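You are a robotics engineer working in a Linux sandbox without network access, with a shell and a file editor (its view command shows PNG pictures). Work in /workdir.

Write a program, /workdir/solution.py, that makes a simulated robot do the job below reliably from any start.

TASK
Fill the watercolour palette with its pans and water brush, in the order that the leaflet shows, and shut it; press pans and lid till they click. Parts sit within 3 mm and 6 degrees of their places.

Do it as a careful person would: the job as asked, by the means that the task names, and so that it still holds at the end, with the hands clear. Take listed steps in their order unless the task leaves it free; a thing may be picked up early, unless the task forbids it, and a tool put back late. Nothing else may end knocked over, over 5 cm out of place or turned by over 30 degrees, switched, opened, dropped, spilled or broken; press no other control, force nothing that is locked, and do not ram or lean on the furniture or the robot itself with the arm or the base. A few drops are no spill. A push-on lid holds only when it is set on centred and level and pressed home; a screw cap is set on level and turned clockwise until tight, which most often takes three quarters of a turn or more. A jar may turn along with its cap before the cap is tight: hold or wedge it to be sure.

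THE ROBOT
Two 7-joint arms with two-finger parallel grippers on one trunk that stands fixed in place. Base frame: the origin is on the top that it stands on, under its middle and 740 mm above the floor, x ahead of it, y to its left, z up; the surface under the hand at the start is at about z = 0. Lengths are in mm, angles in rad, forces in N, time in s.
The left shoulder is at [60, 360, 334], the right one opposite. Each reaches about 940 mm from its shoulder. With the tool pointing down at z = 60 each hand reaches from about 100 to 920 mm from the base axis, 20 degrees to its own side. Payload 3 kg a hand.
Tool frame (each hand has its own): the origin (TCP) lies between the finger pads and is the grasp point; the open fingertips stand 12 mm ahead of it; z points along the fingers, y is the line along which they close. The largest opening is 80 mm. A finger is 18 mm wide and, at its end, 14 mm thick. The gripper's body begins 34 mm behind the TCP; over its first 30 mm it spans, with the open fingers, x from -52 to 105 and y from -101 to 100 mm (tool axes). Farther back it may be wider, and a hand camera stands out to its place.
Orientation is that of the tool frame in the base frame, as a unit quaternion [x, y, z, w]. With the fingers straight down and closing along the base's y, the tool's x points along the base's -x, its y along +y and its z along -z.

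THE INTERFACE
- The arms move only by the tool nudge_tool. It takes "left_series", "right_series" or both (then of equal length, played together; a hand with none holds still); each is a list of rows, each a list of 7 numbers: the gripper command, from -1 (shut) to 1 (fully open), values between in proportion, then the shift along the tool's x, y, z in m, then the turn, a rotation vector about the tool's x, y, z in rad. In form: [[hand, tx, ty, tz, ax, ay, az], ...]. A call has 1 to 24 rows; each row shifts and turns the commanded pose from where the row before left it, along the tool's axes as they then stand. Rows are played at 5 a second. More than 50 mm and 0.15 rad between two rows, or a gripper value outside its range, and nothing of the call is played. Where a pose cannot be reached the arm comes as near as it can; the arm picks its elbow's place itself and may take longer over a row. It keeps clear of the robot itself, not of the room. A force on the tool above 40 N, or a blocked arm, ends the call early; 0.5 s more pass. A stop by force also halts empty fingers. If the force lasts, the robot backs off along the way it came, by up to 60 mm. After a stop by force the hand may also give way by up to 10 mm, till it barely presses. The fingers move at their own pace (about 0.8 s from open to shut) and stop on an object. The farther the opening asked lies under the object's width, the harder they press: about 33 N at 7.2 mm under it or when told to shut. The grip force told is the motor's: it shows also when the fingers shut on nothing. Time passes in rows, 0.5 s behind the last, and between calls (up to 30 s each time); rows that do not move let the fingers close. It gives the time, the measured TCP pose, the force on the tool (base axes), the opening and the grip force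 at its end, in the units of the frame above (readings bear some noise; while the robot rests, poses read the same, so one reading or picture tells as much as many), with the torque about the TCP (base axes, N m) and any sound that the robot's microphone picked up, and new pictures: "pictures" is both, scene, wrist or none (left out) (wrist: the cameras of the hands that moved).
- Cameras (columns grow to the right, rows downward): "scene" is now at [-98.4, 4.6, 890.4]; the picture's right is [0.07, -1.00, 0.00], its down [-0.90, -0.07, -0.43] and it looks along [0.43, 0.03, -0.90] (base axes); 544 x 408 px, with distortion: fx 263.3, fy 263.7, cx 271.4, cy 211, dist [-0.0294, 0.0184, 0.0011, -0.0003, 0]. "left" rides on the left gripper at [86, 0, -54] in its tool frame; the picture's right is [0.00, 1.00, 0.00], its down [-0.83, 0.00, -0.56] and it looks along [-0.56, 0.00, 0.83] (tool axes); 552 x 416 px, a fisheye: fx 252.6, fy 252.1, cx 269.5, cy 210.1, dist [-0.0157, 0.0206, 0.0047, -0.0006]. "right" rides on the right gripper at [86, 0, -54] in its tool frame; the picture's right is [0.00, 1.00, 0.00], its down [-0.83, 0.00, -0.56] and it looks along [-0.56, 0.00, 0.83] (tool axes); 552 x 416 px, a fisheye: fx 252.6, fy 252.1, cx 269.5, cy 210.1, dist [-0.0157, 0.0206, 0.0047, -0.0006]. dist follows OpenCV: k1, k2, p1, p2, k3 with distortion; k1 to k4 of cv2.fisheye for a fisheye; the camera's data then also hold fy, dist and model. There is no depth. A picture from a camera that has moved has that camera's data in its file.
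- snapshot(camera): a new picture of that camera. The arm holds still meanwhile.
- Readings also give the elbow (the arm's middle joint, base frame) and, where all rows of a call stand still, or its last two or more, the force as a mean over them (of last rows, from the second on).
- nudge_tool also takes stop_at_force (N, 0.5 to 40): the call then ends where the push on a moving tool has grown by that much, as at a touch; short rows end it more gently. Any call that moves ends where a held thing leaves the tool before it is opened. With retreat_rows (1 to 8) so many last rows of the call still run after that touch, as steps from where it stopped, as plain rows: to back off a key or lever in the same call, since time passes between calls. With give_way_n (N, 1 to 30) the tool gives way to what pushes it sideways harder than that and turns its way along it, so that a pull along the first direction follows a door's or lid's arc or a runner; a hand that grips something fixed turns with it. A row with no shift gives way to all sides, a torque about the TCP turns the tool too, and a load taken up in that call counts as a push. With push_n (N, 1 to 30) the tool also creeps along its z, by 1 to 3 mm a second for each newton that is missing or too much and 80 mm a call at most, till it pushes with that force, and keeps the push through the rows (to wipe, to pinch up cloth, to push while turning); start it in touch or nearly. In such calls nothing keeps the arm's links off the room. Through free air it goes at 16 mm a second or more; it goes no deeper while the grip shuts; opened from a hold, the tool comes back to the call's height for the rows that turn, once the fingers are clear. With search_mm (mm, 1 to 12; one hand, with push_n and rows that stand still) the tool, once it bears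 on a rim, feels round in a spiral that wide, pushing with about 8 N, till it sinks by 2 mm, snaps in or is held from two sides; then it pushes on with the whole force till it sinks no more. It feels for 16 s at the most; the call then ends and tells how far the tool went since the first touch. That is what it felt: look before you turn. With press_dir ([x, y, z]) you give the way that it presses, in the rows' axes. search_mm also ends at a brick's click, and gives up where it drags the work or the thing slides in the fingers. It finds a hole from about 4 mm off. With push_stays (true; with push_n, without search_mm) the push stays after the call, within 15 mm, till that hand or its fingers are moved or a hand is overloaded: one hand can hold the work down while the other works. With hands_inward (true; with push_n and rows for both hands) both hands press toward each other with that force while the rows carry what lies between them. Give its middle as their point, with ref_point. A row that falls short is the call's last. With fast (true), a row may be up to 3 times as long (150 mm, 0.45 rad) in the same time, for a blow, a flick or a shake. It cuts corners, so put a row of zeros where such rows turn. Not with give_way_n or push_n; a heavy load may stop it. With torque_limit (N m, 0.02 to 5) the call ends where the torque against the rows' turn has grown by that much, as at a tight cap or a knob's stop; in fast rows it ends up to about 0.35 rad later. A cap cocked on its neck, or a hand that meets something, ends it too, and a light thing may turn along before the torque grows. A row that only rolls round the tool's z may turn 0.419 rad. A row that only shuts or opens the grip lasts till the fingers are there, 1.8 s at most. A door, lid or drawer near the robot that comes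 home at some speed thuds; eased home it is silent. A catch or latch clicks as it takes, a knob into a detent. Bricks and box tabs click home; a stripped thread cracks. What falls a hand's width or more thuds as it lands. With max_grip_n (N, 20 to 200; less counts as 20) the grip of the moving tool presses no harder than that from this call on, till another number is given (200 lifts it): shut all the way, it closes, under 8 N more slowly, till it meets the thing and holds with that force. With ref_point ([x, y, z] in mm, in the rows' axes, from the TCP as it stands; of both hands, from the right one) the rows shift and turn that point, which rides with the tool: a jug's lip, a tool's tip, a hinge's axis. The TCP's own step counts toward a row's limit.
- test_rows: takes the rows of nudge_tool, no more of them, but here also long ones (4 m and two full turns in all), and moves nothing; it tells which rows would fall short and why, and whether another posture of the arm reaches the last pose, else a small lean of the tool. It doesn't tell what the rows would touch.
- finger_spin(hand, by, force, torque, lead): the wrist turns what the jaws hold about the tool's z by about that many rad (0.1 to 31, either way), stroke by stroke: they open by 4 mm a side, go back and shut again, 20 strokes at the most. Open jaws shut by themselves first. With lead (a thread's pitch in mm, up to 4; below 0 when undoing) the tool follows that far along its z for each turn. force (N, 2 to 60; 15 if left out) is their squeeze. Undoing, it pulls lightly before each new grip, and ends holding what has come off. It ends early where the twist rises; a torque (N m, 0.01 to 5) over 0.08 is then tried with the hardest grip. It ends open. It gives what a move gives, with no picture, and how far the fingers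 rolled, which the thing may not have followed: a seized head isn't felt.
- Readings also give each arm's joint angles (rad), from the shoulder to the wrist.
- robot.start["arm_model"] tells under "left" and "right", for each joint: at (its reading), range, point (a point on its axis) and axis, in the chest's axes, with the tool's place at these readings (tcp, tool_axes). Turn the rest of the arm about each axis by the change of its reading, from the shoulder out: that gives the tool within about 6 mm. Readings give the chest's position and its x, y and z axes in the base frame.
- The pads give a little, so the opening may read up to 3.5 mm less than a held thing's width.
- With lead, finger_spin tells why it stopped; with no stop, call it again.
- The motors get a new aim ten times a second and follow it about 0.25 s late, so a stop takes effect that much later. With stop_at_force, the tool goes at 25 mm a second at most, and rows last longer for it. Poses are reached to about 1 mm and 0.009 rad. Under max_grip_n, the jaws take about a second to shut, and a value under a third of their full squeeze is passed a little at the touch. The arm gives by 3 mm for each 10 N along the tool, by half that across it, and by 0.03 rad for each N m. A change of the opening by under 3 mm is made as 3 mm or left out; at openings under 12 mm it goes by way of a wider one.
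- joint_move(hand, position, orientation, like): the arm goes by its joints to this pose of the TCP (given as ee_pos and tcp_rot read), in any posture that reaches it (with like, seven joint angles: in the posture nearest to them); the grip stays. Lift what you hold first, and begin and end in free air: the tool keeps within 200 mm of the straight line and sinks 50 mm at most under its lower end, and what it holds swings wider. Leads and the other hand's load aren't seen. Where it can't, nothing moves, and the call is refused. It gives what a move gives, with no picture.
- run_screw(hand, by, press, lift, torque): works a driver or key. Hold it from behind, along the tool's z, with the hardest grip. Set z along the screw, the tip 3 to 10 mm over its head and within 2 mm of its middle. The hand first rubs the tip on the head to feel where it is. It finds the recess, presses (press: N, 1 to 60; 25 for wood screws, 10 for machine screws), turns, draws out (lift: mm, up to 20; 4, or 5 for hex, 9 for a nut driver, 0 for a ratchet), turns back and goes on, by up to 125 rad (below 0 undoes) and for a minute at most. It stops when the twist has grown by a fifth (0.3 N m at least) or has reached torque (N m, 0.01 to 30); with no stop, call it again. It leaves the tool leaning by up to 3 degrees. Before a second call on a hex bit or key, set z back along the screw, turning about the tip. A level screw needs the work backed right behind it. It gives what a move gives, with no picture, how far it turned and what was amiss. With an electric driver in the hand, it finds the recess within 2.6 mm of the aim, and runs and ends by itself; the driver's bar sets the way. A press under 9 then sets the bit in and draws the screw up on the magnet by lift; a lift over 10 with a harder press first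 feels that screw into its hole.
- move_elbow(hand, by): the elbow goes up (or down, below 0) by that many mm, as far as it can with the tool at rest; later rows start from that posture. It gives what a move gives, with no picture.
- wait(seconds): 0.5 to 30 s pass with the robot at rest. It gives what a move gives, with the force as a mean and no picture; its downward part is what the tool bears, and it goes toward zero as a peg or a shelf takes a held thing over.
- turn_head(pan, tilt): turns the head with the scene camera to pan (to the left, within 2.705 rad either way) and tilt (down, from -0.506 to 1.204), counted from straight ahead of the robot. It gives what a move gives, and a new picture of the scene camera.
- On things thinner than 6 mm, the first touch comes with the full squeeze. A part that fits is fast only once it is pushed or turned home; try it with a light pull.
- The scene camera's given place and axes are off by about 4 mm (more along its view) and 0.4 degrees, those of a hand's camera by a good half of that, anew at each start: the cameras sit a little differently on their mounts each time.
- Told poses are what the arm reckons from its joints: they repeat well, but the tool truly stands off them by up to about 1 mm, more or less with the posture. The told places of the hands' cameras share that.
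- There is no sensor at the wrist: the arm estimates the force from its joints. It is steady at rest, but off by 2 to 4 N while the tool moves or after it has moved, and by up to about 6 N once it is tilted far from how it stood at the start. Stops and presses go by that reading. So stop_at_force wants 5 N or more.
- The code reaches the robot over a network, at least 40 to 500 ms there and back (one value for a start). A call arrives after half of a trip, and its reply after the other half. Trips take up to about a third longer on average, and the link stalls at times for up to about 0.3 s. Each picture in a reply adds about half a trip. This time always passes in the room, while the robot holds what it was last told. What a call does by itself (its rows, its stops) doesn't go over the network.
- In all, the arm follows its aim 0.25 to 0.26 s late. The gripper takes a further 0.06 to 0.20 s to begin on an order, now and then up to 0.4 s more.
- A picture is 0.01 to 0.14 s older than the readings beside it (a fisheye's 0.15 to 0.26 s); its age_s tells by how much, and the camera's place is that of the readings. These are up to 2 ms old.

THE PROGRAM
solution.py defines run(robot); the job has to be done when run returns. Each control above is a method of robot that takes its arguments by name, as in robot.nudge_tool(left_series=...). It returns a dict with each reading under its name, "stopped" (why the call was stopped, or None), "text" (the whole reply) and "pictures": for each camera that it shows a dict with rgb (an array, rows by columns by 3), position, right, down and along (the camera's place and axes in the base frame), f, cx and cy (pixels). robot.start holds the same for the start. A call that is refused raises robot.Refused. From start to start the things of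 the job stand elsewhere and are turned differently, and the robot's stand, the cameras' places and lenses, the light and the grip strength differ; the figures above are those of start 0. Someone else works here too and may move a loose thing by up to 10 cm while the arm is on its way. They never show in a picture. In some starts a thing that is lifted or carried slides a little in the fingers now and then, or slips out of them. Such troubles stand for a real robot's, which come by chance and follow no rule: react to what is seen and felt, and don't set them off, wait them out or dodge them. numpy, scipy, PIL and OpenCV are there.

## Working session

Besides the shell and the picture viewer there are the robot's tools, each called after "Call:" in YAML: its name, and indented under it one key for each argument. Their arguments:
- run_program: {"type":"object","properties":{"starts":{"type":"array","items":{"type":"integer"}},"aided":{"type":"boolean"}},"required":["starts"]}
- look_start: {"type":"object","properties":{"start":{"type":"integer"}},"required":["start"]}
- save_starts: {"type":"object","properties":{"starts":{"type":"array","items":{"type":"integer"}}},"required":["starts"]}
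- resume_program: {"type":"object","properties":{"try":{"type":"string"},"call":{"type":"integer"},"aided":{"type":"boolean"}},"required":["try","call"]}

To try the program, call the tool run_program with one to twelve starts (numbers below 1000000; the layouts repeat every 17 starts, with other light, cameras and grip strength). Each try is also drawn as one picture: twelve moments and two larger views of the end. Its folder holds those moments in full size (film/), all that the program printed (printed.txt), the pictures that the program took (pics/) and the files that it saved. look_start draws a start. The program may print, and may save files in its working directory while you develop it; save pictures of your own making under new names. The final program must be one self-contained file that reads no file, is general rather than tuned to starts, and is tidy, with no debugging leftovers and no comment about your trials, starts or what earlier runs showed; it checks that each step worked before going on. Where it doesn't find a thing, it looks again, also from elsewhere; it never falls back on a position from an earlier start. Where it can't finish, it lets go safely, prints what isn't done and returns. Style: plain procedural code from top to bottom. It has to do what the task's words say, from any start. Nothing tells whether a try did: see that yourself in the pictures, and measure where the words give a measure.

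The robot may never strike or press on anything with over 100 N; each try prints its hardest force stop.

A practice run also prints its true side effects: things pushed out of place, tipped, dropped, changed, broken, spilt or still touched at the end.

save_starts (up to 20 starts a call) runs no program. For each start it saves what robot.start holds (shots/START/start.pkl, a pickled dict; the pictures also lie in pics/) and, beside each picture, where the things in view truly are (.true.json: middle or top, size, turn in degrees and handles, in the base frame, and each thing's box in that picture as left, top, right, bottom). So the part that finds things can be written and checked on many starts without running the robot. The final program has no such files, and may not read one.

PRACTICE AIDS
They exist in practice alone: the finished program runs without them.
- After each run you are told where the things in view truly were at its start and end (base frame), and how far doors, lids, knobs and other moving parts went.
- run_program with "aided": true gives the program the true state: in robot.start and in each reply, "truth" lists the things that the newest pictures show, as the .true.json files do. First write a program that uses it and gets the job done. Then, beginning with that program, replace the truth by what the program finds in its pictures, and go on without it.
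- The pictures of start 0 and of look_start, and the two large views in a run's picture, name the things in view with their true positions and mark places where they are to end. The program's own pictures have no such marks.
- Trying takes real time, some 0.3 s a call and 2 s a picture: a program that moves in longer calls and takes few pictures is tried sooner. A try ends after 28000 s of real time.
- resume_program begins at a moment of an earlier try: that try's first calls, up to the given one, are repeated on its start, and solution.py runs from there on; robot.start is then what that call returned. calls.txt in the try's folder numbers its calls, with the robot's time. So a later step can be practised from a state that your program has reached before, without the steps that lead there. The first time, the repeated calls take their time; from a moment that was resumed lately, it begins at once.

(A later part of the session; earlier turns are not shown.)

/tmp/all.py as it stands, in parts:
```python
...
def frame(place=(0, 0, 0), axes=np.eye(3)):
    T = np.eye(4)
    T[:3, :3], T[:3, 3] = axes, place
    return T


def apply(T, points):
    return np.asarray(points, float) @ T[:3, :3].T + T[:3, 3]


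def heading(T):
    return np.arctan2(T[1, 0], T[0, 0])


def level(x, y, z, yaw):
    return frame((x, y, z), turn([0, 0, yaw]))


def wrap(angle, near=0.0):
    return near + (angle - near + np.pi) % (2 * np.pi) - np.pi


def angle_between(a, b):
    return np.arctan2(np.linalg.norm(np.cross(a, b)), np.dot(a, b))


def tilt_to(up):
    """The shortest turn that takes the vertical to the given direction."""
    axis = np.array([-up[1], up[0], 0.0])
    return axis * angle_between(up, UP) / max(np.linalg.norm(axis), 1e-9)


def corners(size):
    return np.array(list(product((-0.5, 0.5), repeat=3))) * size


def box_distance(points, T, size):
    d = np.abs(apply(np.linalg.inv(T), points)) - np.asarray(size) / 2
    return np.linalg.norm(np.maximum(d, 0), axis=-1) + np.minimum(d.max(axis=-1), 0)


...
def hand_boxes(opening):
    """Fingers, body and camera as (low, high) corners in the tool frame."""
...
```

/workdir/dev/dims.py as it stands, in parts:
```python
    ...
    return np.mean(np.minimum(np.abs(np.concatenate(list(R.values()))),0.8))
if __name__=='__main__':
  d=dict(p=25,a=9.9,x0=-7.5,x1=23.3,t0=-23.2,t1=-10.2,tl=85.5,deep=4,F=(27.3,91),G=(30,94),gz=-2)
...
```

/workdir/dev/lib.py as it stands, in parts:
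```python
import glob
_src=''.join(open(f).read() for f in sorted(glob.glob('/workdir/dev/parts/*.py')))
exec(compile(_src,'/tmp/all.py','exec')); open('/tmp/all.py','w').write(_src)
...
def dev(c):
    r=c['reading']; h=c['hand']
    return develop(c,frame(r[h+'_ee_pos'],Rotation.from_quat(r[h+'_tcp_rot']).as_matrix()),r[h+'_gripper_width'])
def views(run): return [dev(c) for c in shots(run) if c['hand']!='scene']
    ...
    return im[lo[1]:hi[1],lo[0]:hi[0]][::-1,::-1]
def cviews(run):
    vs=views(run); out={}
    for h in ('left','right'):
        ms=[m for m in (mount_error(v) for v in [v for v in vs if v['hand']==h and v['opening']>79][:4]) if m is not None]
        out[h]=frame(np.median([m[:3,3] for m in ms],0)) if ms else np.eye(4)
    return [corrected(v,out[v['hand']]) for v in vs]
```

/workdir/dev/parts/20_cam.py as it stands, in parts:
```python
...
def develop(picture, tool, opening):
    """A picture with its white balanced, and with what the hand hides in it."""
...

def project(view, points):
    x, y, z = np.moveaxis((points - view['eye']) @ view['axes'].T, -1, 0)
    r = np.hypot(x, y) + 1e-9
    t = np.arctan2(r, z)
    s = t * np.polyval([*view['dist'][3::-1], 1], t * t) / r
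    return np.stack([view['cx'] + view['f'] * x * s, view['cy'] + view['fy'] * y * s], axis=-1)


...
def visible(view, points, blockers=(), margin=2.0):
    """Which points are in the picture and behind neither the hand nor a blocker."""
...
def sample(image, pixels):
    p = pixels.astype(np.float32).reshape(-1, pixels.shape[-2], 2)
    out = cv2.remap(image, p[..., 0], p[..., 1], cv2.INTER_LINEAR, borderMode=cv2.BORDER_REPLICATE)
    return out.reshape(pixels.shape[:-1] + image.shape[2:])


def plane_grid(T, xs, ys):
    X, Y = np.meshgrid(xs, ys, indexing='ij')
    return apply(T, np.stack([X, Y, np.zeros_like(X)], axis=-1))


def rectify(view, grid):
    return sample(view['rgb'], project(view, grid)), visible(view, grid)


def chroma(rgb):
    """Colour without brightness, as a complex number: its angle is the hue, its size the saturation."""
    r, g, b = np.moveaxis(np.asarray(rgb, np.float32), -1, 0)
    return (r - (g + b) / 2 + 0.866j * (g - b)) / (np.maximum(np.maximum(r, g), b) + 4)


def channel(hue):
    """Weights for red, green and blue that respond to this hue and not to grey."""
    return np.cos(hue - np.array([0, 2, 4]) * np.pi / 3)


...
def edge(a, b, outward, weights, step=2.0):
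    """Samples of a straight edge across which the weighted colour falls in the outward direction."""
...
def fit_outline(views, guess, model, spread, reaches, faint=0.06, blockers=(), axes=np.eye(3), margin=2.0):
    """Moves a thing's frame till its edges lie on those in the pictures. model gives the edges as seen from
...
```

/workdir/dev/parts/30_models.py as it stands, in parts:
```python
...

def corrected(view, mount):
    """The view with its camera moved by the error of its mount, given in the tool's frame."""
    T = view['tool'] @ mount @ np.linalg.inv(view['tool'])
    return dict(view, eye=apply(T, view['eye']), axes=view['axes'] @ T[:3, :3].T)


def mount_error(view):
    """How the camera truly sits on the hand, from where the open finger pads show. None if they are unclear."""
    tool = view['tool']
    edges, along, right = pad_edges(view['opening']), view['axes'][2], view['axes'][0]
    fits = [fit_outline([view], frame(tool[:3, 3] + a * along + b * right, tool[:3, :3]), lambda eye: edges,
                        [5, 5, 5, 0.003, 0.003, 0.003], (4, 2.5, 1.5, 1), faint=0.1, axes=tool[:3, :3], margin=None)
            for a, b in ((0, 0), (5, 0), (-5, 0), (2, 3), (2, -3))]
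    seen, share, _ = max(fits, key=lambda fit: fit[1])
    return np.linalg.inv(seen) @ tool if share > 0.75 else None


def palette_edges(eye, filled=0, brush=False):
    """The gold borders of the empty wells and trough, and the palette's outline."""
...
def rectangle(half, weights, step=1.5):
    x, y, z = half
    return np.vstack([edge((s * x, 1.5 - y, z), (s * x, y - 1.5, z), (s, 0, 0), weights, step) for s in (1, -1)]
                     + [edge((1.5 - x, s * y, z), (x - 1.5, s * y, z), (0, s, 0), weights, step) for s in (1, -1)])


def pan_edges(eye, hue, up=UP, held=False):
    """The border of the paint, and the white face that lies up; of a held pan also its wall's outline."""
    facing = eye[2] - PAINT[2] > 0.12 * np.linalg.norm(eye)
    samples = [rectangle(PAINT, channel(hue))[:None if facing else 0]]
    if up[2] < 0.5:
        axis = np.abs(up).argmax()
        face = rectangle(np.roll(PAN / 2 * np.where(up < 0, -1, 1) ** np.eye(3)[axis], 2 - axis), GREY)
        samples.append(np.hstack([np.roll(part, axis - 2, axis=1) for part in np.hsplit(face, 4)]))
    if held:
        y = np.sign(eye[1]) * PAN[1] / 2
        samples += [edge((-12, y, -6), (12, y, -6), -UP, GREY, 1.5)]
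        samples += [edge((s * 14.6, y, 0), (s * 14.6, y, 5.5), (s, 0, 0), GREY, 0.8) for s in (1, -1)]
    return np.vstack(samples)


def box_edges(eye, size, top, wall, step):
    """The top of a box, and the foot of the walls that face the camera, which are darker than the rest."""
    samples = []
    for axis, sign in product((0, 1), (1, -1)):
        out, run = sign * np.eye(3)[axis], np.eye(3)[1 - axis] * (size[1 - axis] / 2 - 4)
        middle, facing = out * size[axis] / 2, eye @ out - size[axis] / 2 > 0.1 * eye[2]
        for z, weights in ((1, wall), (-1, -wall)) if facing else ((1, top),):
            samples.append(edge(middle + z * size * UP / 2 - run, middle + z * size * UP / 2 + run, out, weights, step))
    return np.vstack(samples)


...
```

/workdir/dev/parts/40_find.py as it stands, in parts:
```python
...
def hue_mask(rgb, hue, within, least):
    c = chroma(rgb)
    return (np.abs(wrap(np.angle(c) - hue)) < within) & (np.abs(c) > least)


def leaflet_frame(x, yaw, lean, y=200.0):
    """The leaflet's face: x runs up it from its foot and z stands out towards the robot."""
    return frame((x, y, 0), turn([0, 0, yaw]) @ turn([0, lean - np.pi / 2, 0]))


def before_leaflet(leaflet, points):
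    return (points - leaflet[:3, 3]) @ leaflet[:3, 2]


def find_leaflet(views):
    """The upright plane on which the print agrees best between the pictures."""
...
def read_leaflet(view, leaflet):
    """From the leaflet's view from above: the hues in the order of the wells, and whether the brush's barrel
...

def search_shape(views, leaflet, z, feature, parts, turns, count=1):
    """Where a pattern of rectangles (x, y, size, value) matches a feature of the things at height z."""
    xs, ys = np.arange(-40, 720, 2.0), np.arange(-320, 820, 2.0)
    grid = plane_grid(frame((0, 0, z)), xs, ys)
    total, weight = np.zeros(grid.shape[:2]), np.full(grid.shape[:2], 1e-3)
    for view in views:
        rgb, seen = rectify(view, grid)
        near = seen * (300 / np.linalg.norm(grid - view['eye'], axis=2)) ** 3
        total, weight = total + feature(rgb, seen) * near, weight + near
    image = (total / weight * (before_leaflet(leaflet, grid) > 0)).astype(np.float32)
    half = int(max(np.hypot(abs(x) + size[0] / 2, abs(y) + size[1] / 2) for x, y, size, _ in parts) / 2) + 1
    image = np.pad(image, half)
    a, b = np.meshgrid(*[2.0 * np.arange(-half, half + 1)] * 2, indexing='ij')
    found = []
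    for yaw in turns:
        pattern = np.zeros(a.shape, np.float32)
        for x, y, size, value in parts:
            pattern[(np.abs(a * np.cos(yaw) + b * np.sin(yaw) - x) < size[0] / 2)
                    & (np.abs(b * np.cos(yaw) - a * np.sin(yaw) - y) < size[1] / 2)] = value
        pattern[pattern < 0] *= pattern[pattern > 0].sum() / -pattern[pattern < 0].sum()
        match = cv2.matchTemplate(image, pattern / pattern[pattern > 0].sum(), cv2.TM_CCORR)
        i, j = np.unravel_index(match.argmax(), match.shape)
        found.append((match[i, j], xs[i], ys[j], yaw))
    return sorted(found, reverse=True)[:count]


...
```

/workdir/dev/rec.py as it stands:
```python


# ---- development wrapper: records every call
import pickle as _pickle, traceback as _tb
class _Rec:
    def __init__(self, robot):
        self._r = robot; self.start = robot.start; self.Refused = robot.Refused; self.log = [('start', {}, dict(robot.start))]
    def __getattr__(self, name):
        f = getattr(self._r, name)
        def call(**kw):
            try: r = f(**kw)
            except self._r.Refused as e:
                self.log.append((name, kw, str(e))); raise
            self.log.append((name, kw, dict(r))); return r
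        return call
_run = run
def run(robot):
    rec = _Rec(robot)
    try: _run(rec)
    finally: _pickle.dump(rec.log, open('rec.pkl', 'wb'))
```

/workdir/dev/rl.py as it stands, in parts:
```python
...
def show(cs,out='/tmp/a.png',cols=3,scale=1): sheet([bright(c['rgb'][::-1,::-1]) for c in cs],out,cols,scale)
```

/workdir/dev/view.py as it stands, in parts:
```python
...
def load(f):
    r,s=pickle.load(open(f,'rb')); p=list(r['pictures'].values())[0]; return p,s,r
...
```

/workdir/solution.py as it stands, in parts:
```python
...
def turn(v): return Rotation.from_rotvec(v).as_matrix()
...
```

```bash
cd /workdir/dev; cat > parts/00_head.py <<'E'
"""Fills a pocket watercolour palette in the order of its leaflet, lays the brush in and shuts the lid.

Lengths are in mm and angles in rad. A thing's frame has its origin in its middle, z up, and x along the
line on which the fingers close when they set it in place. A hand's pose is [x, y, z, tilt about x, tilt
about y, yaw], with all angles zero when the fingers point down and close along the base's y. A grip is
the frame of a held thing in the tool's frame. A step that goes wrong raises RuntimeError.
"""
from contextlib import suppress
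from functools import lru_cache
from itertools import islice, product
from types import SimpleNamespace

import cv2
import numpy as np
from scipy.optimize import minimize
from scipy.spatial.transform import Rotation

UP = np.array([0.0, 0.0, 1.0])
DOWN = np.diag([-1.0, 1.0, -1.0])

# The parts of the kit, and where they sit in the palette.
PAN, PAINT = np.array([30.0, 19.0, 12.0]), np.array([13.68, 8.2, 5.7])
BRUSH, COLLAR = np.array([12.0, 166.0, 12.0]), (-34.8, -17.3)
REST, REST_Y = np.array([26.0, 10.0, 17.0]), 38.0
LID, BOARD = np.array([60.0, 188.0, 20.0]), np.array([250.0, 460.0, 6.0])
PALETTE = np.array([60.0, 188.0, 10.0])
PALETTE_STEPS = (((27.0, 91.0), 5.0), ((28.8, 93.7), 1.8), ((28.2, 93.7), -5.0))
WELL, WELL_X, WELL_YS = (30.7, 19.7), 7.8, 25.0 * np.arange(3, -4, -1)
TROUGH, TROUGH_X = (13.0, 171.6), -17.0
PANS = [f'pan {k + 1}' for k in range(len(WELL_YS))]
ORDER = PANS + ['brush', 'lid']
SIZES = {**dict.fromkeys(PANS, PAN), 'brush': BRUSH, 'lid': LID, 'palette': PALETTE}
HOMES = {**{name: (WELL_X, y, 7.0) for name, y in zip(PANS, WELL_YS)}, 'brush': (TROUGH_X, 0, 7.0), 'lid': (0, 0, 8.0)}

# Weights for red, green and blue that bring out the parts' colours.
GOLD, SLATE = np.array([0.74, 0.21, -0.95]), np.array([-0.9, 0.0, 0.9])
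TEAL, GREY = np.array([-1.0, 0.4, 0.6]), np.ones(3) / 3

# The left arm has two postures, for things far from its foot and near it. Each arm has its span (least
# distance and greatest stretch of the wrist), the middle of its yaw's range and a lane for turning in.
RIGHT = SimpleNamespace(hand='right', side=-1, span=(295, 712), yaw=0.785, lane=(330, -150, 340))
FAR = SimpleNamespace(hand='left', side=1, span=(295, 712), yaw=-0.785, lane=(385, -100, 800),
                      gate=np.array([370, 360, 100, 0, 0, np.pi / 2]), joints=[0, -0.12, 0, 3.0, 0, 0.26, 1.57])
NEAR = SimpleNamespace(hand='left', side=1, span=(200, 315), yaw=1.83, lane=(345, 160, 560),
                       gate=np.array([300, 360, 100, 0, 0, np.pi / 2]), joints=[-1.2, 0.36, 1.44, 2.78, 2.26, -0.47, -0.52])
ARMS = (RIGHT, FAR, NEAR)
SHOULDER, FOOT_RADIUS = np.array([60.0, 360.0, 334.0]), 96.0
PARK = {'right': np.array([400.0, -250, 280, 0, 0, 0]), 'left': np.array([250.0, 720, 280, 0, 0, 0])}
PARK_JOINTS = [0, -0.5, -1.05, 2.55, -0.55, 0.95, -0.75]
PAD = (8.75, 9.8, -5.0, 9.8)
OPEN, TRAVEL_HEIGHT, LEANS = 80.0, 40.0, np.radians(np.arange(-50, 51, 10))
E
python - <<'E'
p='/workdir/dev/parts/20_cam.py'; s=open(p).read()
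s=s.replace('''def project(view, points):''','''def moved_view(view, T):
    return dict(view, eye=apply(T, view['eye']), axes=view['axes'] @ T[:3, :3].T)


def project(view, points):''')
open(p,'w').write(s)
p='/workdir/dev/parts/30_models.py'; s=open(p).read()
a=s.index('def corrected'); b=s.index('def mount_error')
s=s[:a]+s[b:]
s=s.replace('''    """How the camera truly sits on the hand, from where the open finger pads show. None if they are unclear."""''','''    """The camera's shift on the hand, from where the open finger pads show. None if they are unclear."""''')
s=s.replace("return np.linalg.inv(seen) @ tool if share > 0.75 else None","return apply(np.linalg.inv(seen), tool[:3, 3]) if share > 0.75 else None")
a=s.index('def pan_edges'); b=s.index('def box_edges')
s=s[:a]+'''def pan_edges(eye, hue, up):
    """The border of the paint, and of a pan that isn't upright the white face that lies up."""
    facing = eye[2] - PAINT[2] > 0.12 * np.linalg.norm(eye)
    samples = [rectangle(PAINT, channel(hue))[:None if facing else 0]]
    if up[2] < 0.5:
        axis = np.abs(up).argmax()
        face = rectangle(np.roll(PAN / 2, 2 - axis) * [1, 1, np.sign(up[axis])], GREY)
        samples.append(np.hstack([np.roll(part, axis - 2, axis=1) for part in np.hsplit(face, 4)]))
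    return np.vstack(samples)


def held_pan_edges(eye, hue):
    """The long edges of the paint and the foot of the wall that faces the camera; the ends lie in shadow."""
    lines = [(side * PAINT[1], PAINT[2], (0, side, 0), channel(hue)) for side in (1, -1)]
    lines.append((np.sign(eye[1]) * 9.2, -PAN[2] / 2, -UP, GREY))
    return np.vstack([edge((-10, y, z), (10, y, z), outward, weights, 1.0) for y, z, outward, weights in lines])


'''+s[b:]
s=s.replace('''def box_edges(eye, size, top, wall, step):
    """The top of a box, and the foot of the walls that face the camera, which are darker than the rest."""
    samples = []
    for axis, sign in product((0, 1), (1, -1)):
        out, run = sign * np.eye(3)[axis], np.eye(3)[1 - axis] * (size[1 - axis] / 2 - 4)
        middle, facing = out * size[axis] / 2, eye @ out - size[axis] / 2 > 0.1 * eye[2]
        for z, weights in ((1, wall), (-1, -wall)) if facing else ((1, top),):
            samples.append(edge(middle + z * size * UP / 2 - run, middle + z * size * UP / 2 + run, out, weights, step))
    return np.vstack(samples)''','''def lid_edges(eye):
    """The lid's top, and the foot of the walls that face the camera, which are darker than the rest."""
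    samples = []
    for axis, sign in product((0, 1), (1, -1)):
        out, run = sign * np.eye(3)[axis], np.eye(3)[1 - axis] * (LID[1 - axis] / 2 - 4)
        facing = eye @ out - LID[axis] / 2 > 0.1 * eye[2]
        for z, weights in ((1, GREY), (-1, -GREY)) if facing else ((1, SLATE),):
            middle = (out + z * UP) * LID / 2
            samples.append(edge(middle - run, middle + run, out, weights, 1.2 if axis else 2.5))
    return np.vstack(samples)''')
open(p,'w').write(s)
p='/workdir/dev/parts/40_find.py'; s=open(p).read()
s=s[:s.index('def search_shape')]+'''def in_work_area(job, points):
    near_board = job.board is None or box_distance(points, job.board, BOARD) < 130
    return (before_leaflet(job.leaflet, points) > 0) & near_board


def search_shape(job, views, z, feature, parts, turns, count=1):
    """Where a pattern of rectangles (x, y, size, value) matches a feature of the things at height z."""
    xs, ys = np.arange(-40, 720, 2.0), np.arange(-320, 820, 2.0)
    grid = plane_grid(frame((0, 0, z)), xs, ys)
    total, weight = np.zeros(grid.shape[:2]), np.full(grid.shape[:2], 1e-3)
    for view in views:
        rgb, seen = rectify(view, grid)
        near = seen * (300 / np.linalg.norm(grid - view['eye'], axis=2)) ** 3
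        total, weight = total + feature(rgb, seen) * near, weight + near
    half = int(max(np.hypot(abs(x) + size[0] / 2, abs(y) + size[1] / 2) for x, y, size, _ in parts) / 2) + 1
    image = np.pad((total / weight * in_work_area(job, grid)).astype(np.float32), half)
    a, b = np.meshgrid(*[2.0 * np.arange(-half, half + 1)] * 2, indexing='ij')
    found = []
    for yaw in turns:
        pattern = np.zeros(a.shape, np.float32)
        for x, y, size, value in parts:
            pattern[(np.abs(a * np.cos(yaw) + b * np.sin(yaw) - x) < size[0] / 2)
                    & (np.abs(b * np.cos(yaw) - a * np.sin(yaw) - y) < size[1] / 2)] = value
        pattern[pattern < 0] *= pattern[pattern > 0].sum() / -pattern[pattern < 0].sum()
        match = cv2.matchTemplate(image, pattern / pattern[pattern > 0].sum(), cv2.TM_CCORR)
        i, j = np.unravel_index(match.argmax(), match.shape)
        found.append((match[i, j], xs[i], ys[j], yaw))
    return sorted(found, reverse=True)[:count]


def find_board(job, views):
    def dark(rgb, seen):
        return rgb.max(axis=2) < 0.7 * np.percentile(rgb.max(axis=2)[seen], 80)

    match, x, y, yaw = search_shape(job, views, BOARD[2], dark, [(0, 0, BOARD[:2] + 40, -1), (0, 0, BOARD[:2], 1)],
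                                    np.radians(np.arange(-90, 90, 3)))[0]
    if match < 0.3:
        return None
    return fit_outline(views, level(x, y, BOARD[2] / 2, yaw), lambda eye: rectangle(BOARD / 2 - UP, -GREY, 8.0),
                       [8, 8, 0.1, 0.001, 0.001, 0.05], (10, 5, 3))[0]


def palette_guesses(job, views):
    parts = [(0, 0, PALETTE[:2] + 12, -1), (0, 0, PALETTE[:2] - 3, 1), (TROUGH_X, 0, TROUGH, -1)]
    parts += [(WELL_X, y, WELL, -1) for y in WELL_YS]
    found = search_shape(job, views, 15, lambda rgb, seen: hue_mask(rgb, 0.74, 0.2, 0.35), parts,
                         np.radians(np.arange(-180, 180, 4)), 4)
    return [level(x, y, BOARD[2] + PALETTE[2] / 2, yaw) for _, x, y, yaw in found]


def lid_guesses(job, views):
    def slate(rgb, seen):
        c = chroma(cv2.GaussianBlur(rgb, (0, 0), 1)) * np.exp(2.5j)
        return np.clip(c.real - np.abs(c.imag), 0, 0.25) * 4

    found = search_shape(job, views, 20, slate, [(0, 0, LID[:2] + 26, -1), (0, 0, LID[:2] + 2, 1)],
                         np.radians(np.arange(-90, 90, 4)), 3)
    return [level(x, y, z, yaw) for _, x, y, yaw in found for z in (16, 26)]


def brush_guesses(job, views):
    barrel = BRUSH[1] / 2 - COLLAR[1]
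    return [level(x, y, z, yaw + half) @ frame((0, -COLLAR[1] - barrel / 2, 0)) for z in (12, 24, 31)
            for _, x, y, yaw in search_shape(job, views, z + 1, lambda rgb, seen: hue_mask(rgb, -3.0, 0.3, 0.3),
                                             [(0, 0, (30, barrel + 20), -1), (0, 0, (12, barrel), 1)],
                                             np.radians(np.arange(-90, 90, 3)))
            for half in (0, np.pi)]


def paint_points(frames, points):
    return np.einsum('nij,kj->nki', frames[:, :3, :3], points) + frames[:, None, :3, 3]


def paint_area(view, frames):
    """How many pixels the paint of pans in these frames would fill."""
    ray = view['eye'] - frames[:, :3, 3] - PAINT[2] * frames[:, :3, 2]
    distance = np.linalg.norm(ray, axis=1)
    facing = (ray * frames[:, :3, 2]).sum(axis=1) / distance
    seen = visible(view, paint_points(frames, corners(2 * PAINT)[1::2])).all(axis=1)
    return 4 * PAINT[0] * PAINT[1] * facing * (view['f'] / distance) ** 2 * (seen & (facing > 0.15))


def paint_match(views, masks, frames):
    """For each frame of a pan: the share of its paint and of the paint's surround that the masks cover, and
    on how many pixels that was seen."""
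    frames = np.array(frames)
    inside = paint_points(frames, np.array(list(product((-0.8, -0.4, 0, 0.4, 0.8), (-0.65, 0, 0.65), (1,)))) * PAINT)
    around = paint_points(frames, rectangle(PAINT + [2.5, 2.5, 0], GREY, 6.0)[:, :3])
    areas = np.array([paint_area(view, frames) for view in views])
    weights = np.sqrt(areas) / (np.sqrt(areas).sum(axis=0) + 1e-6)
    covered = [sum(w * sample(mask, project(view, points)).mean(axis=1) for view, mask, w in zip(views, masks, weights))
               for points in (inside, around)]
    return covered[0], covered[1], areas.sum(axis=0)


def paint_masks(views, hue):
    return [hue_mask(view['rgb'], hue, 0.2, 0.3).astype(np.float32) for view in views]


def pan_guesses(job, views, hue):
    """Frames of a pan, upright, leaning or on its side, that would explain patches of this hue."""
    masks = paint_masks(views, hue)
    stances = [turn([0, 0, yaw]) for yaw in np.radians(np.arange(0, 180, 15))]
    stances += [turn([0, 0, yaw]) @ turn(tip) for yaw in np.radians(np.arange(0, 360, 15))
                for tip in ([np.pi / 2, 0, 0], [0.45, 0, 0], [0, np.pi / 2, 0])]
    guesses = []
    for view, mask in zip(views, masks):
        _, _, stats, middles = cv2.connectedComponentsWithStats(mask.astype(np.uint8), connectivity=4)
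        for pixels, middle in zip(stats[1:, cv2.CC_STAT_AREA], middles[1:]):
            if pixels < 25:
                continue
            spot = on_height(view, middle, 17)
            full = 4 * PAINT[0] * PAINT[1] * (view['f'] / np.linalg.norm(spot - view['eye'])) ** 2
            if 0.12 * full < pixels < 1.8 * full and in_work_area(job, spot)[0] and visible(view, spot)[0]:
                frames = [frame(place - PAINT[2] * R[:, 2], R) for z in (10, 14, 18, 23, 29, 37)
                          for place in on_height(view, middle, z) for R in stances
                          if (view['eye'] - place) @ R[:, 2] > 0]
                inside, around, seen = paint_match(views, masks, frames)
                merit = (inside - around) * np.minimum(seen / 300, 1) ** 0.25
                guesses.append((merit.max(), frames[merit.argmax()]))
    return [T for merit, T in sorted(guesses, key=lambda guess: -guess[0])[:4] if merit > 0.4]


def rested(job, pan, eye):
    """The pan moved along the line of sight till it rests on what is under it, and whether it lies on a face."""
    R = pan[:3, :3]
    axis = np.abs(R[2]).argmax()
    tilt = tilt_to(R[:, axis] * np.sign(R[2, axis]))
    flat = np.linalg.norm(tilt) < 0.16
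    R = turn(-tilt * flat) @ R
    points = pan[:3, 3] + corners(PAN) @ R.T
    foot = points[points[:, 2] < points[:, 2].min() + 0.1].mean(axis=0)
    floors = [0.0] if box_distance([*foot[:2], BOARD[2] / 2], job.board, BOARD) > 0 else [BOARD[2]]
    for name, top in (('lid', BOARD[2] + LID[2]), ('palette', BOARD[2] + PALETTE[2])):
        T = job.places.get(name)
        if T is not None and box_distance([*foot[:2], T[2, 3]], T, SIZES[name]) < 0:
            floors = [top, top - 3.5]
    floor, ray = min(floors, key=lambda z: abs(z - foot[2])), eye - pan[:3, 3]
    return frame(pan[:3, 3] + ray * (floor - foot[2]) / ray[2], R), flat


def fit_pan(job, views, guess, hue):
    def model(eye):
        return pan_edges(eye, hue, guess[2, :3])

    T, share, _ = fit_outline(views, guess, model, [5, 5, 2.5, 0.25, 0.25, 0.3], (3, 2, 1, 1))
    start, flat = rested(job, T, max(views, key=lambda view: paint_area(view, T[None])[0])['eye'])
    rest = fit_outline(views, start, model, [3, 3, 0.2, 0.003, 0.003, 0.2] if flat else [3, 3, 0.7, 0.1, 0.1, 0.2],
                       (1.5, 1, 1))
    T, share = rest[:2] if rest[1] > share - 0.25 else (T, share)
    (inside,), (around,), (pixels,) = paint_match(views, paint_masks(views, hue), [T])
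    if not -5 < apply(T, corners(PAN))[:, 2].min() < 32:
        return T, 0.0
    if pixels < 60:
        return T, 0.65 * share * (T[2, 2] < 0.5)
    return T, max(inside - around, 0.65 * share * (inside > 0.8))


def fit_thing(job, views, name, guess):
    """The frame of a thing that lies near the guess, and how well the pictures bear it out, from 0 to 1."""
    if name in PANS:
        return fit_pan(job, views, guess, job.hues[name])
    blockers = [(views[-1]['tool'] @ job.grip, SIZES[job.held])] if job.held else []
    if name == 'palette':
        filled, brush = sum(pan in job.done for pan in PANS), 'brush' in job.done
        blockers += [(guess @ frame(HOMES[part]), SIZES[part]) for part in job.done]
        T, share, hits = fit_outline(views, level(*guess[:2, 3], BOARD[2] + PALETTE[2] / 2, heading(guess)),
                                     lambda eye: palette_edges(eye, filled, brush), [6, 6, 2, 0.004, 0.004, 0.1],
                                     (4, 2, 1, 1), blockers=blockers)
        return T, (share - 0.15) * (hits > 35)
    if name == 'lid':
        fits = [fit_outline(views, guess, lid_edges, [6, 6, z, tilt, tilt, 0.1], (6, 4, 2, 1.2, 1.2), faint=0.025)
                for z, tilt in ((0.5, 0.003), (4, 0.15))]
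        T, share, hits = fits[1] if fits[1][1] > fits[0][1] + 0.2 else fits[0]
    else:
        T, share, hits = fit_outline(views, guess, brush_edges, [5, 5, 6, 0.1, 0.001, 0.1], (5, 3, 1.5, 1),
                                     axes=guess[:3, :3])
    return T, share * (hits > 25)


def find_thing(job, views, name):
    """The frame of a thing that may lie anywhere in the pictures, or None."""
    if name in PANS:
        guesses, least = pan_guesses(job, views, job.hues[name]), 0.7
    else:
        guesses, least = {'palette': palette_guesses, 'lid': lid_guesses, 'brush': brush_guesses}[name](job, views), 0.4
    T, merit = max((fit_thing(job, views, name, guess) for guess in guesses), key=lambda fit: fit[1], default=(None, 0))
    return T if merit > least else None


def refit(job, views, name):
    """Updates a thing's place, and tells whether it still lay where it was last seen."""
    T, merit = fit_thing(job, views, name, job.places[name])
    job.places[name] = T if merit > 0.35 else find_thing(job, views, name)
    print('   refit', name, round(merit, 2), brief(job.places[name]))  # dev
    return merit > 0.35


def fit_grip(job, view, height=None):
    """Updates where the held thing sits in the fingers. One picture tells little of a pan's height, which is
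    kept unless it is given."""
    name, tool = job.held, view['tool']
    T = tool @ job.grip
    if height is not None:
        T[:3, 3] += (view['eye'] - T[:3, 3]) * (height - T[2, 3]) / (view['eye'][2] - T[2, 3])
    if name in PANS:
        model, spread, faint = lambda eye: held_pan_edges(eye, job.hues[name]), [0.05, 4, 0.1, 0.15, 0.001, 0.001], 0.05
    elif name == 'lid':
        model, spread, faint = lid_edges, [0.3, 6, 0.6, 0.05, 0.004, 0.02], 0.025
    else:
        model, spread, faint = brush_edges, [0.3, 6, 1.5, 0.1, 0.001, 0.02], 0.06
    fits = [(fit_outline([view], T @ frame((0, shift, 0), turn([pitch, 0, 0])), model, spread, (3, 2, 1, 1), faint,
                         axes=T[:3, :3], margin=0.0), 0.02 * abs(shift) + abs(pitch))
            for shift, pitch in product((0, -5, 5), (0, -0.08, 0.08, -0.2, 0.2))]
    T, share, hits = max(fits, key=lambda fit: fit[0][1] - fit[1])[0]
    print('   grip', name, round(share, 2), hits, brief(np.linalg.inv(tool @ job.grip) @ T))  # dev
    if share < 0.5 or hits < 20:
        raise RuntimeError(f'{name} does not show where it was gripped')
    job.grip = np.linalg.inv(tool) @ T
'''
open(p,'w').write(s)
E
cat > parts/50_move.py <<'E'


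# ---------------------------------------------------------------- moving the arms

def tool_frame(pose):
    return frame(pose[:3], turn([pose[3], pose[4], 0]) @ turn([0, 0, pose[5]]) @ DOWN)


def middle_yaw(arm, place):
    return np.arctan2(place[1] - arm.side * SHOULDER[1], place[0] - SHOULDER[0]) + arm.yaw


def pose_for(arm, tool):
    tilt = tilt_to(-tool[:3, 2])
    yaw = heading(turn(-tilt) @ tool[:3, :3] @ DOWN)
    return np.r_[tool[:3, 3], tilt[:2], wrap(yaw, middle_yaw(arm, tool[:3, 3] - 207 * tool[:3, 2]))]


def lifted(pose, height):
    return pose + [0, 0, height, 0, 0, 0]


def backed(pose, distance):
    return pose - np.r_[tool_frame(pose)[:3, 2] * distance, 0, 0, 0]


def strain(arm, tool):
    """0 where the arm reaches a tool frame with ease, 1 at its limits and infinite beyond them."""
    along = tool[:3, 2]
    wrist = tool[:3, 3] - 207 * along - SHOULDER * [1, arm.side, 1]
    sideways = wrist - along * (wrist @ along)
    margin = min(np.hypot(*wrist[:2]) - arm.span[0],
                 arm.span[1] - np.linalg.norm(wrist - 88 * sideways / np.linalg.norm(sideways)))
    if margin >= 0:
        twist = abs(pose_for(arm, tool)[5] - middle_yaw(arm, tool[:3, 3] - 207 * along))
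        margin = min(margin, 100 * (2.75 - twist))
    return max(0.0, 1 - margin / 30) ** 2 if margin >= 0 else np.inf


@lru_cache
def hand_points(opening):
    points = []
    for (low, high), step in zip(hand_boxes(opening), (7, 7, 9, 9, 12, 12, 40, 12)):
        points += product(*[np.linspace(a, b, 2 + int((b - a) / step)) for a, b in zip(low[:2], high[:2])],
                          (low[2], high[2] - 10, high[2]))
    return np.array(points)


def loaded_points(job):
    """Points on the hand and on what it holds, in the tool's frame."""
    if not job.held:
        return hand_points(round(job.opening))
    return np.vstack([hand_points(round(width(job))), apply(job.grip, corners(SIZES[job.held]))])


def room(job, tool, points, boxes=()):
    """How far points of the tool stay from the table, the leaflet, the arms' feet and the boxes."""
    points = apply(tool, points)
    gaps = [points[:, 2].min() + 1.5,
            np.hypot(points[:, 0] - SHOULDER[0], np.abs(points[:, 1]) - SHOULDER[1]).min() - FOOT_RADIUS]
    if job.leaflet is not None:
        gaps.append(before_leaflet(job.leaflet, points).min() - 6)
    low = points[points[:, 2] < 60]
    return min(gaps + [box_distance(low, T, size).min() for T, size in boxes if len(low)])


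def raised(pose, points, height=TRAVEL_HEIGHT):
    return lifted(pose, max(0, height - apply(tool_frame(pose), points)[:, 2].min()))


def measured(job):
    hand = job.arm.hand
    return frame(job.reading[hand + '_ee_pos'], Rotation.from_quat(job.reading[hand + '_tcp_rot']).as_matrix())


def width(job):
    return job.reading[job.arm.hand + '_gripper_width']


def poses_along(start, way, step, angle):
    poses = [start]
    for goal in way:
        change = goal - poses[-1]
        count = int(max(np.linalg.norm(change[:3]) / step, np.linalg.norm(change[3:]) / angle)) + 1
        poses += list(np.linspace(poses[-1], goal, count + 1)[1:])
    return poses


def rows_along(job, way, step, angle):
    frames = [tool_frame(pose) for pose in poses_along(job.pose, way, step, angle)]
    changes = [np.linalg.inv(a) @ b for a, b in zip(frames, frames[1:])]
    return np.array([[2 * job.opening / OPEN - 1, *T[:3, 3] / 1000, *Rotation.from_matrix(T[:3, :3]).as_rotvec()]
                     for T in changes]).tolist()


def move(job, way, **options):
    """Plays the way and notes a click. Raises if the arm was stopped or fell short."""
    rows = rows_along(job, way, 45, 0.12)
    for first in range(0, len(rows), 24):
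        job.reading = job.robot.nudge_tool(**{job.arm.hand + '_series': rows[first:first + 24]}, **options)
        job.clicked |= 'snap' in job.reading['text']
        if job.reading['stopped'] or 'out of reach' in job.reading['text']:
            job.pose = pose_for(job.arm, measured(job))
            raise RuntimeError(job.reading['stopped'] or 'the arm fell short')
    job.pose = way[-1]


def aim(job, pose, **options):
    """Moves to a pose nearby, making up for how far the hand stands off its last order."""
    move(job, [job.pose + pose - pose_for(job.arm, measured(job))], **options)


def set_fingers(job, opening):
    job.opening = opening
    move(job, [job.pose])


def route(job, goal, then=()):
    """A way to the goal that passes over all things, straight or by the arm's lane, along which the arm can
    go and then go on. None if there is none."""
    points, arm = loaded_points(job), job.arm
    ends = [raised(job.pose, points), raised(goal, points)]
    lane = []
    for pose in ends:
        place = (arm.lane[0], np.clip(pose[1], *arm.lane[1:]), pose[2])
        yaw = np.clip(pose[5], middle_yaw(arm, place) - 2.6, middle_yaw(arm, place) + 2.6)
        lane.append(raised(np.array([*place, 0, 0, yaw]), points))
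    for way in (ends, [ends[0], *lane, ends[1]]):
        tools = [tool_frame(pose) for pose in poses_along(way[0], way[1:], 20, 0.15)]
        least = min(0, room(job, tools[0], points))
        if all(room(job, T, points) >= least and apply(T, points)[:, 2].min() > TRAVEL_HEIGHT - 6 for T in tools):
            with suppress(job.robot.Refused):
                rows = rows_along(job, [*way, goal, *then], 300, 0.8)
                if 'fall short' not in job.robot.test_rows(**{arm.hand + '_series': rows})['text']:
                    return [*way, goal]
    return None


def travel(job, goal):
    way = route(job, goal)
    if way is None:
        raise RuntimeError('there is no clear way for the arm')
    move(job, way)


def swing(job, arm, pose, joints):
    """Takes the arm by its joints to a pose in another posture."""
    orientation = Rotation.from_matrix(tool_frame(pose)[:3, :3]).as_quat()
    job.reading = job.robot.joint_move(hand=arm.hand, position=pose[:3].tolist(), orientation=orientation.tolist(),
                                       like=joints)
    job.arm, job.pose = arm, pose_for(arm, measured(SimpleNamespace(arm=arm, reading=job.reading)))


def photograph(job):
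    hand = job.arm.hand
    return develop(job.robot.snapshot(camera=hand)['pictures'][hand], measured(job), width(job))


def look(job):
    """A picture from the working hand, with the camera where it truly sits."""
    view = photograph(job)
    job.view = moved_view(view, frame(view['tool'][:3, :3] @ job.mounts[job.arm.hand]))
    return job.view


def calibrate(job):
    """Measures how the camera sits on the hand, with the open fingers seen against several backgrounds."""
    start, errors = job.pose, []
    for tilt, yaw in product((0, -0.3, 0.3), (0, -0.4, 0.4)):
        move(job, [start + [0, 0, 0, 0, tilt, yaw]])
        error = mount_error(photograph(job))
        errors += [] if error is None else [error]
        if len(errors) == 4:
            break
    job.mounts[job.arm.hand] = np.median(errors or [np.zeros(3)], axis=0)
    print('mount', job.arm.hand, np.round(errors, 1).tolist())  # dev


def use_arm(job, arm):
    """Brings this arm in, in this posture, and parks the other one."""
    if job.arm is NEAR and arm is not NEAR:
        travel(job, NEAR.gate)
        swing(job, FAR, FAR.gate, FAR.joints)
    if job.arm.hand != arm.hand:
        job.opening = OPEN
        travel(job, PARK[job.arm.hand])
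        job.arm = RIGHT if arm is RIGHT else FAR
        job.pose = pose_for(job.arm, measured(job))
    if arm.hand not in job.mounts:
        calibrate(job)
    if arm is NEAR and job.arm is not NEAR:
        travel(job, FAR.gate)
        swing(job, NEAR, NEAR.gate, NEAR.joints)
E
cat > parts/60_plan.py <<'E'


# ---------------------------------------------------------------- choosing grips and places

def obstacles(job, *but):
    """Frames and sizes of all that lies about, but for the named things."""
    boxes = [(T, SIZES[name]) for name, T in job.places.items() if T is not None and name not in but]
    if 'palette' not in but and job.places['palette'] is not None:
        boxes += [(job.places['palette'] @ frame(HOMES[name]), SIZES[name]) for name in job.done]
    return boxes + job.rests + [(job.board, BOARD - 3 * UP)]


def grips(name, T):
    """Ways to take a thing, as (cost, tool frame, opening, grip)."""
    R = T[:3, :3]
    upright = np.abs(R[2]).argmax() if name in PANS else 2
    up = R[:, upright] * np.sign(R[2, upright])
    if name in PANS:
        axes = [axis for axis in (0, 1) if axis != upright]
        options = product(axes, (0, 0.35, -0.35, 0.7, -0.7), (0,), (0,), LEANS, (1, 4), (15, 9))
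    elif name == 'lid':
        options = product((0,), (0,), (0, 15, -15, 30, -30), (0,), LEANS[3:-3], (1,), (20,))
    else:
        options = product((0,), (0,), (0, 10, -10, 20, -20, 56, -56), (0, 0.17, -0.17, 0.3, -0.3), LEANS[3:-3],
                          (3.5,), (18, 10))
    for (axis, skew, shift, roll, lean, depth, slack), sign in product(options, (1, -1)):
        rolled = turn(R[:, 1] * roll)
        closing, above = rolled @ turn(up * skew) @ R[:, axis] * sign, rolled @ up
        along = turn(closing * lean) @ -above
        tool = frame(T[:3, 3] + R[:, 1] * shift + above * (12 * np.cos(lean) + 9 * abs(np.sin(lean)) - depth),
                     np.c_[np.cross(closing, along), closing, along])
        cost = (2 * abs(skew) + abs(shift) / 60 + abs(roll) + max(lean, -1.6 * lean) + angle_between(along, -UP)
                + 0.4 * (slack < 15) - 0.05 * depth)
        opening = min(OPEN, np.abs(closing @ rolled @ R) @ SIZES[name] + slack)
        yield cost, tool, round(opening), np.linalg.inv(tool) @ frame(T[:3, 3], rolled @ R)


def fits_well(grip):
    """Whether a pan is held by its ends, level, and high enough for the fingers to stay off the palette."""
    return abs(grip[1, 0]) > 0.99 and grip[2, 2] < -0.99 and 9.5 < grip[2, 3] < 14 and abs(grip[0, 3]) < 5.5


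def seats(job, name):
    """The frames, in the palette's, in which a thing is at home, with their cost."""
    if name == 'brush':
        return [(2 * abs(roll), frame(HOMES[name], turn([0, 0, 0 if job.barrel_first else np.pi]) @ turn([0, roll, 0])))
                for roll in (0, 0.15, -0.15, 0.3, -0.3)]
    return [(0, frame(HOMES[name], turn([0, 0, yaw]))) for yaw in (0, np.pi)]


def home_pose(job, arm, name, grip, seat):
    """The pose that sets the held thing home; the brush is let go with the fingers just above the pans."""
    pose = pose_for(arm, job.places['palette'] @ seat @ np.linalg.inv(grip))
    return raised(pose, hand_points(18), job.places['palette'][2, 3] + 13.3) if name == 'brush' else pose


def ways_home(job, arm, name, grip):
    """(cost, pose, seat) for taking a thing home in this grip, best first."""
    ways = []
    for cost, seat in seats(job, name) if name not in PANS or fits_well(grip) else ():
        if strain(arm, job.places['palette'] @ seat @ np.linalg.inv(grip)) < np.inf:
            pose = home_pose(job, arm, name, grip, seat)
            tool = tool_frame(pose)
            gap = room(job, tool, hand_points(round(min(OPEN, SIZES[name][0] + 8))), obstacles(job, name, 'palette'))
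            over_filled_wells = name in PANS and tool[:3, 0] @ job.places['palette'][:3, 1] > 0
            if gap > 1.5:
                ways.append((cost + strain(arm, tool) + 1 / gap + 3 * over_filled_wells, pose, seat))
    return sorted(ways, key=lambda way: way[0])


def rest_leans(grip):
    """(cost, lean) for setting a pan down so that it comes to lie upright or, failing that, on its side."""
    leans = []
    for lean in LEANS[3:]:
        tip = angle_between(DOWN @ turn([0, lean, 0]) @ grip[:3, 2], UP)
        if tip < 0.72 or abs(tip - np.pi / 2) < 0.1:
            leans.append((2 + 0.5 * abs(lean) + (2 * tip if tip < 0.72 else 5), lean))
    return leans


def ways_down(job):
    """(cost, pose) for setting the held thing down where it can be taken afresh, best first."""
    name, arm, points = job.held, job.arm, loaded_points(job)
    ways = [(9, lifted(pose_for(arm, job.source @ np.linalg.inv(job.grip)), 0.5))]
    if name in PANS and job.places['palette'] is not None:
        straight = frame((0, 0, 11), DOWN @ turn([0, 0, -np.pi / 2]))
        takers = [(other, *way[:2]) for other in ARMS for way in ways_home(job, other, name, straight)[:1]]
        spots = apply(job.board, list(product(np.arange(-75, 70, 20), np.arange(-200, 201, 20), (9,))))
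        free = np.min([box_distance(spots, T, size) for T, size in obstacles(job, name)[:-1]], axis=0)
        for spot, gap in zip(spots[free > 28], free[free > 28]):
            onward = min([cost + (other is not RIGHT) + strain(other, tool_frame(np.r_[spot + 11 * UP, home[3:]]))
                          + np.linalg.norm(spot - home[:3]) / 500 for other, cost, home in takers], default=np.inf)
            for (cost, lean), quarter in product(rest_leans(job.grip) if onward < np.inf else (), range(4)):
                R = turn([0, 0, heading(job.places['palette']) + quarter * np.pi / 2]) @ DOWN @ turn([0, lean, 0])
                place = np.r_[(spot - R @ job.grip[:3, 3])[:2], BOARD[2] + 1 - (points @ R[2]).min()]
                pose = pose_for(arm, frame(place, R))
                crosswise = abs((R @ job.grip[:3, 0]) @ job.places['palette'][:3, 1])
                ways.append((cost + onward + max(0, 2 - gap / 30) + strain(arm, frame(place, R)) + 0.3 * crosswise
                             + 0.03 * abs(pose[5] - job.pose[5]) - 3, pose))
    boxes, opened = obstacles(job, name), hand_points(round(min(OPEN, width(job) + 9)))
    return (way for way in sorted(ways, key=lambda way: way[0])
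            if way[0] == 9 or way[0] < np.inf and room(job, tool_frame(way[1]), opened, boxes) > 2)


def pick_plans(job, name):
    """(cost, arm, pose, opening, grip, home pose or None) for the best ways to take a thing."""
    options = []
    for cost, tool, opening, grip in grips(name, job.places[name]):
        down = min(rest_leans(grip), default=(np.inf,))[0] if name in PANS else np.inf
        for arm in ARMS:
            total = cost + strain(arm, tool) + 0.5 * (arm is not RIGHT) + 0.4 * (arm is not job.arm)
            if total < np.inf and strain(arm, tool @ frame((0, 0, -65))) < np.inf:
                onward, home = min([(down, None)] + [way[:2] for way in ways_home(job, arm, name, grip)[:1]],
                                   key=lambda way: way[0])
                total += onward + sum(angle_between(tool[:3, 1], other) < 0.2 for other in job.failures)
                options += [(total, arm, tool, opening, grip, home)] * bool(total < np.inf)
    boxes, plans = obstacles(job, name), []
    for cost, arm, tool, opening, grip, home in sorted(options, key=lambda option: option[0]):
        if len(plans) < 60 and room(job, tool, hand_points(opening), boxes) > 2:
            gap = min(room(job, tool @ frame((0, 0, -back)), hand_points(opening), boxes) for back in (10, 25, 65))
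            plans += [(cost, arm, pose_for(arm, tool), opening, grip, home)] * bool(gap > 2)
    return plans
E
cat > parts/70_steps.py <<'E'


# ---------------------------------------------------------------- looking round

def missing(job):
    return [name for name, T in job.places.items() if T is None]


def survey(job):
    """Looks over the table and at the leaflet from above the near edge, and finds what shows from there."""
    use_arm(job, RIGHT)
    job.opening, views = OPEN, []
    for y in (0, 170, 340):
        travel(job, np.array([300.0, y, 220, 0, 0, 0]))
        views.append(look(job))
    if job.hues is None:
        job.leaflet, job.hues, job.barrel_first = study_leaflet(job, views)
        job.board = find_board(job, views)
    if job.board is None:
        raise RuntimeError('the board was not found')
    for name in job.places:
        job.places[name] = find_thing(job, views, name)
        print('  ', name, brief(job.places[name]))  # dev
    return views


def study_leaflet(job, views):
    """Faces the leaflet from one place after another till two pictures agree on what it asks for."""
    views = list(views)
    for x, z, y in product((330, 370), (190,), (250, 85, -60, 170, 20, 330, -130)):
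        travel(job, np.array([x, y, z, 0, -0.3, 0]))
        views.append(look(job))
        leaflet = find_leaflet(views[:3] + views[3:][-1:])
        readings = [read_leaflet(view, leaflet) for view in views] if leaflet is not None else []
        readings = [reading for reading in readings if reading is not None]
        for (hues, barrel), (other_hues, other_barrel) in zip(readings, readings[1:]):
            if barrel == other_barrel and np.abs(wrap(hues - other_hues)).max() < 0.12:
                print('leaflet', len(views), brief(leaflet), np.degrees(hues).round(), barrel)  # dev
                return leaflet, dict(zip(PANS, hues + wrap(other_hues - hues) / 2)), barrel
    raise RuntimeError('the leaflet could not be read')


def search(job, views, wanted):
    """Goes to where the camera sees most of the places and sides not seen yet, till the wanted things show."""
    frames, weights = [], []
    for x, y in product(np.arange(-180, 181, 40), np.arange(-280, 281, 40)):
        outside = np.array([abs(x), abs(y)]) - BOARD[:2] / 2
        frames.append(job.board @ frame((x, y, 9)))
        weights.append(1 if outside.max() < 30 else 0.2)
        for yaw in np.arange(4) * np.pi / 2:
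            frames.append(job.board @ frame((x, y, 9), turn([0, 0, yaw]) @ turn([0, np.pi / 2, 0])))
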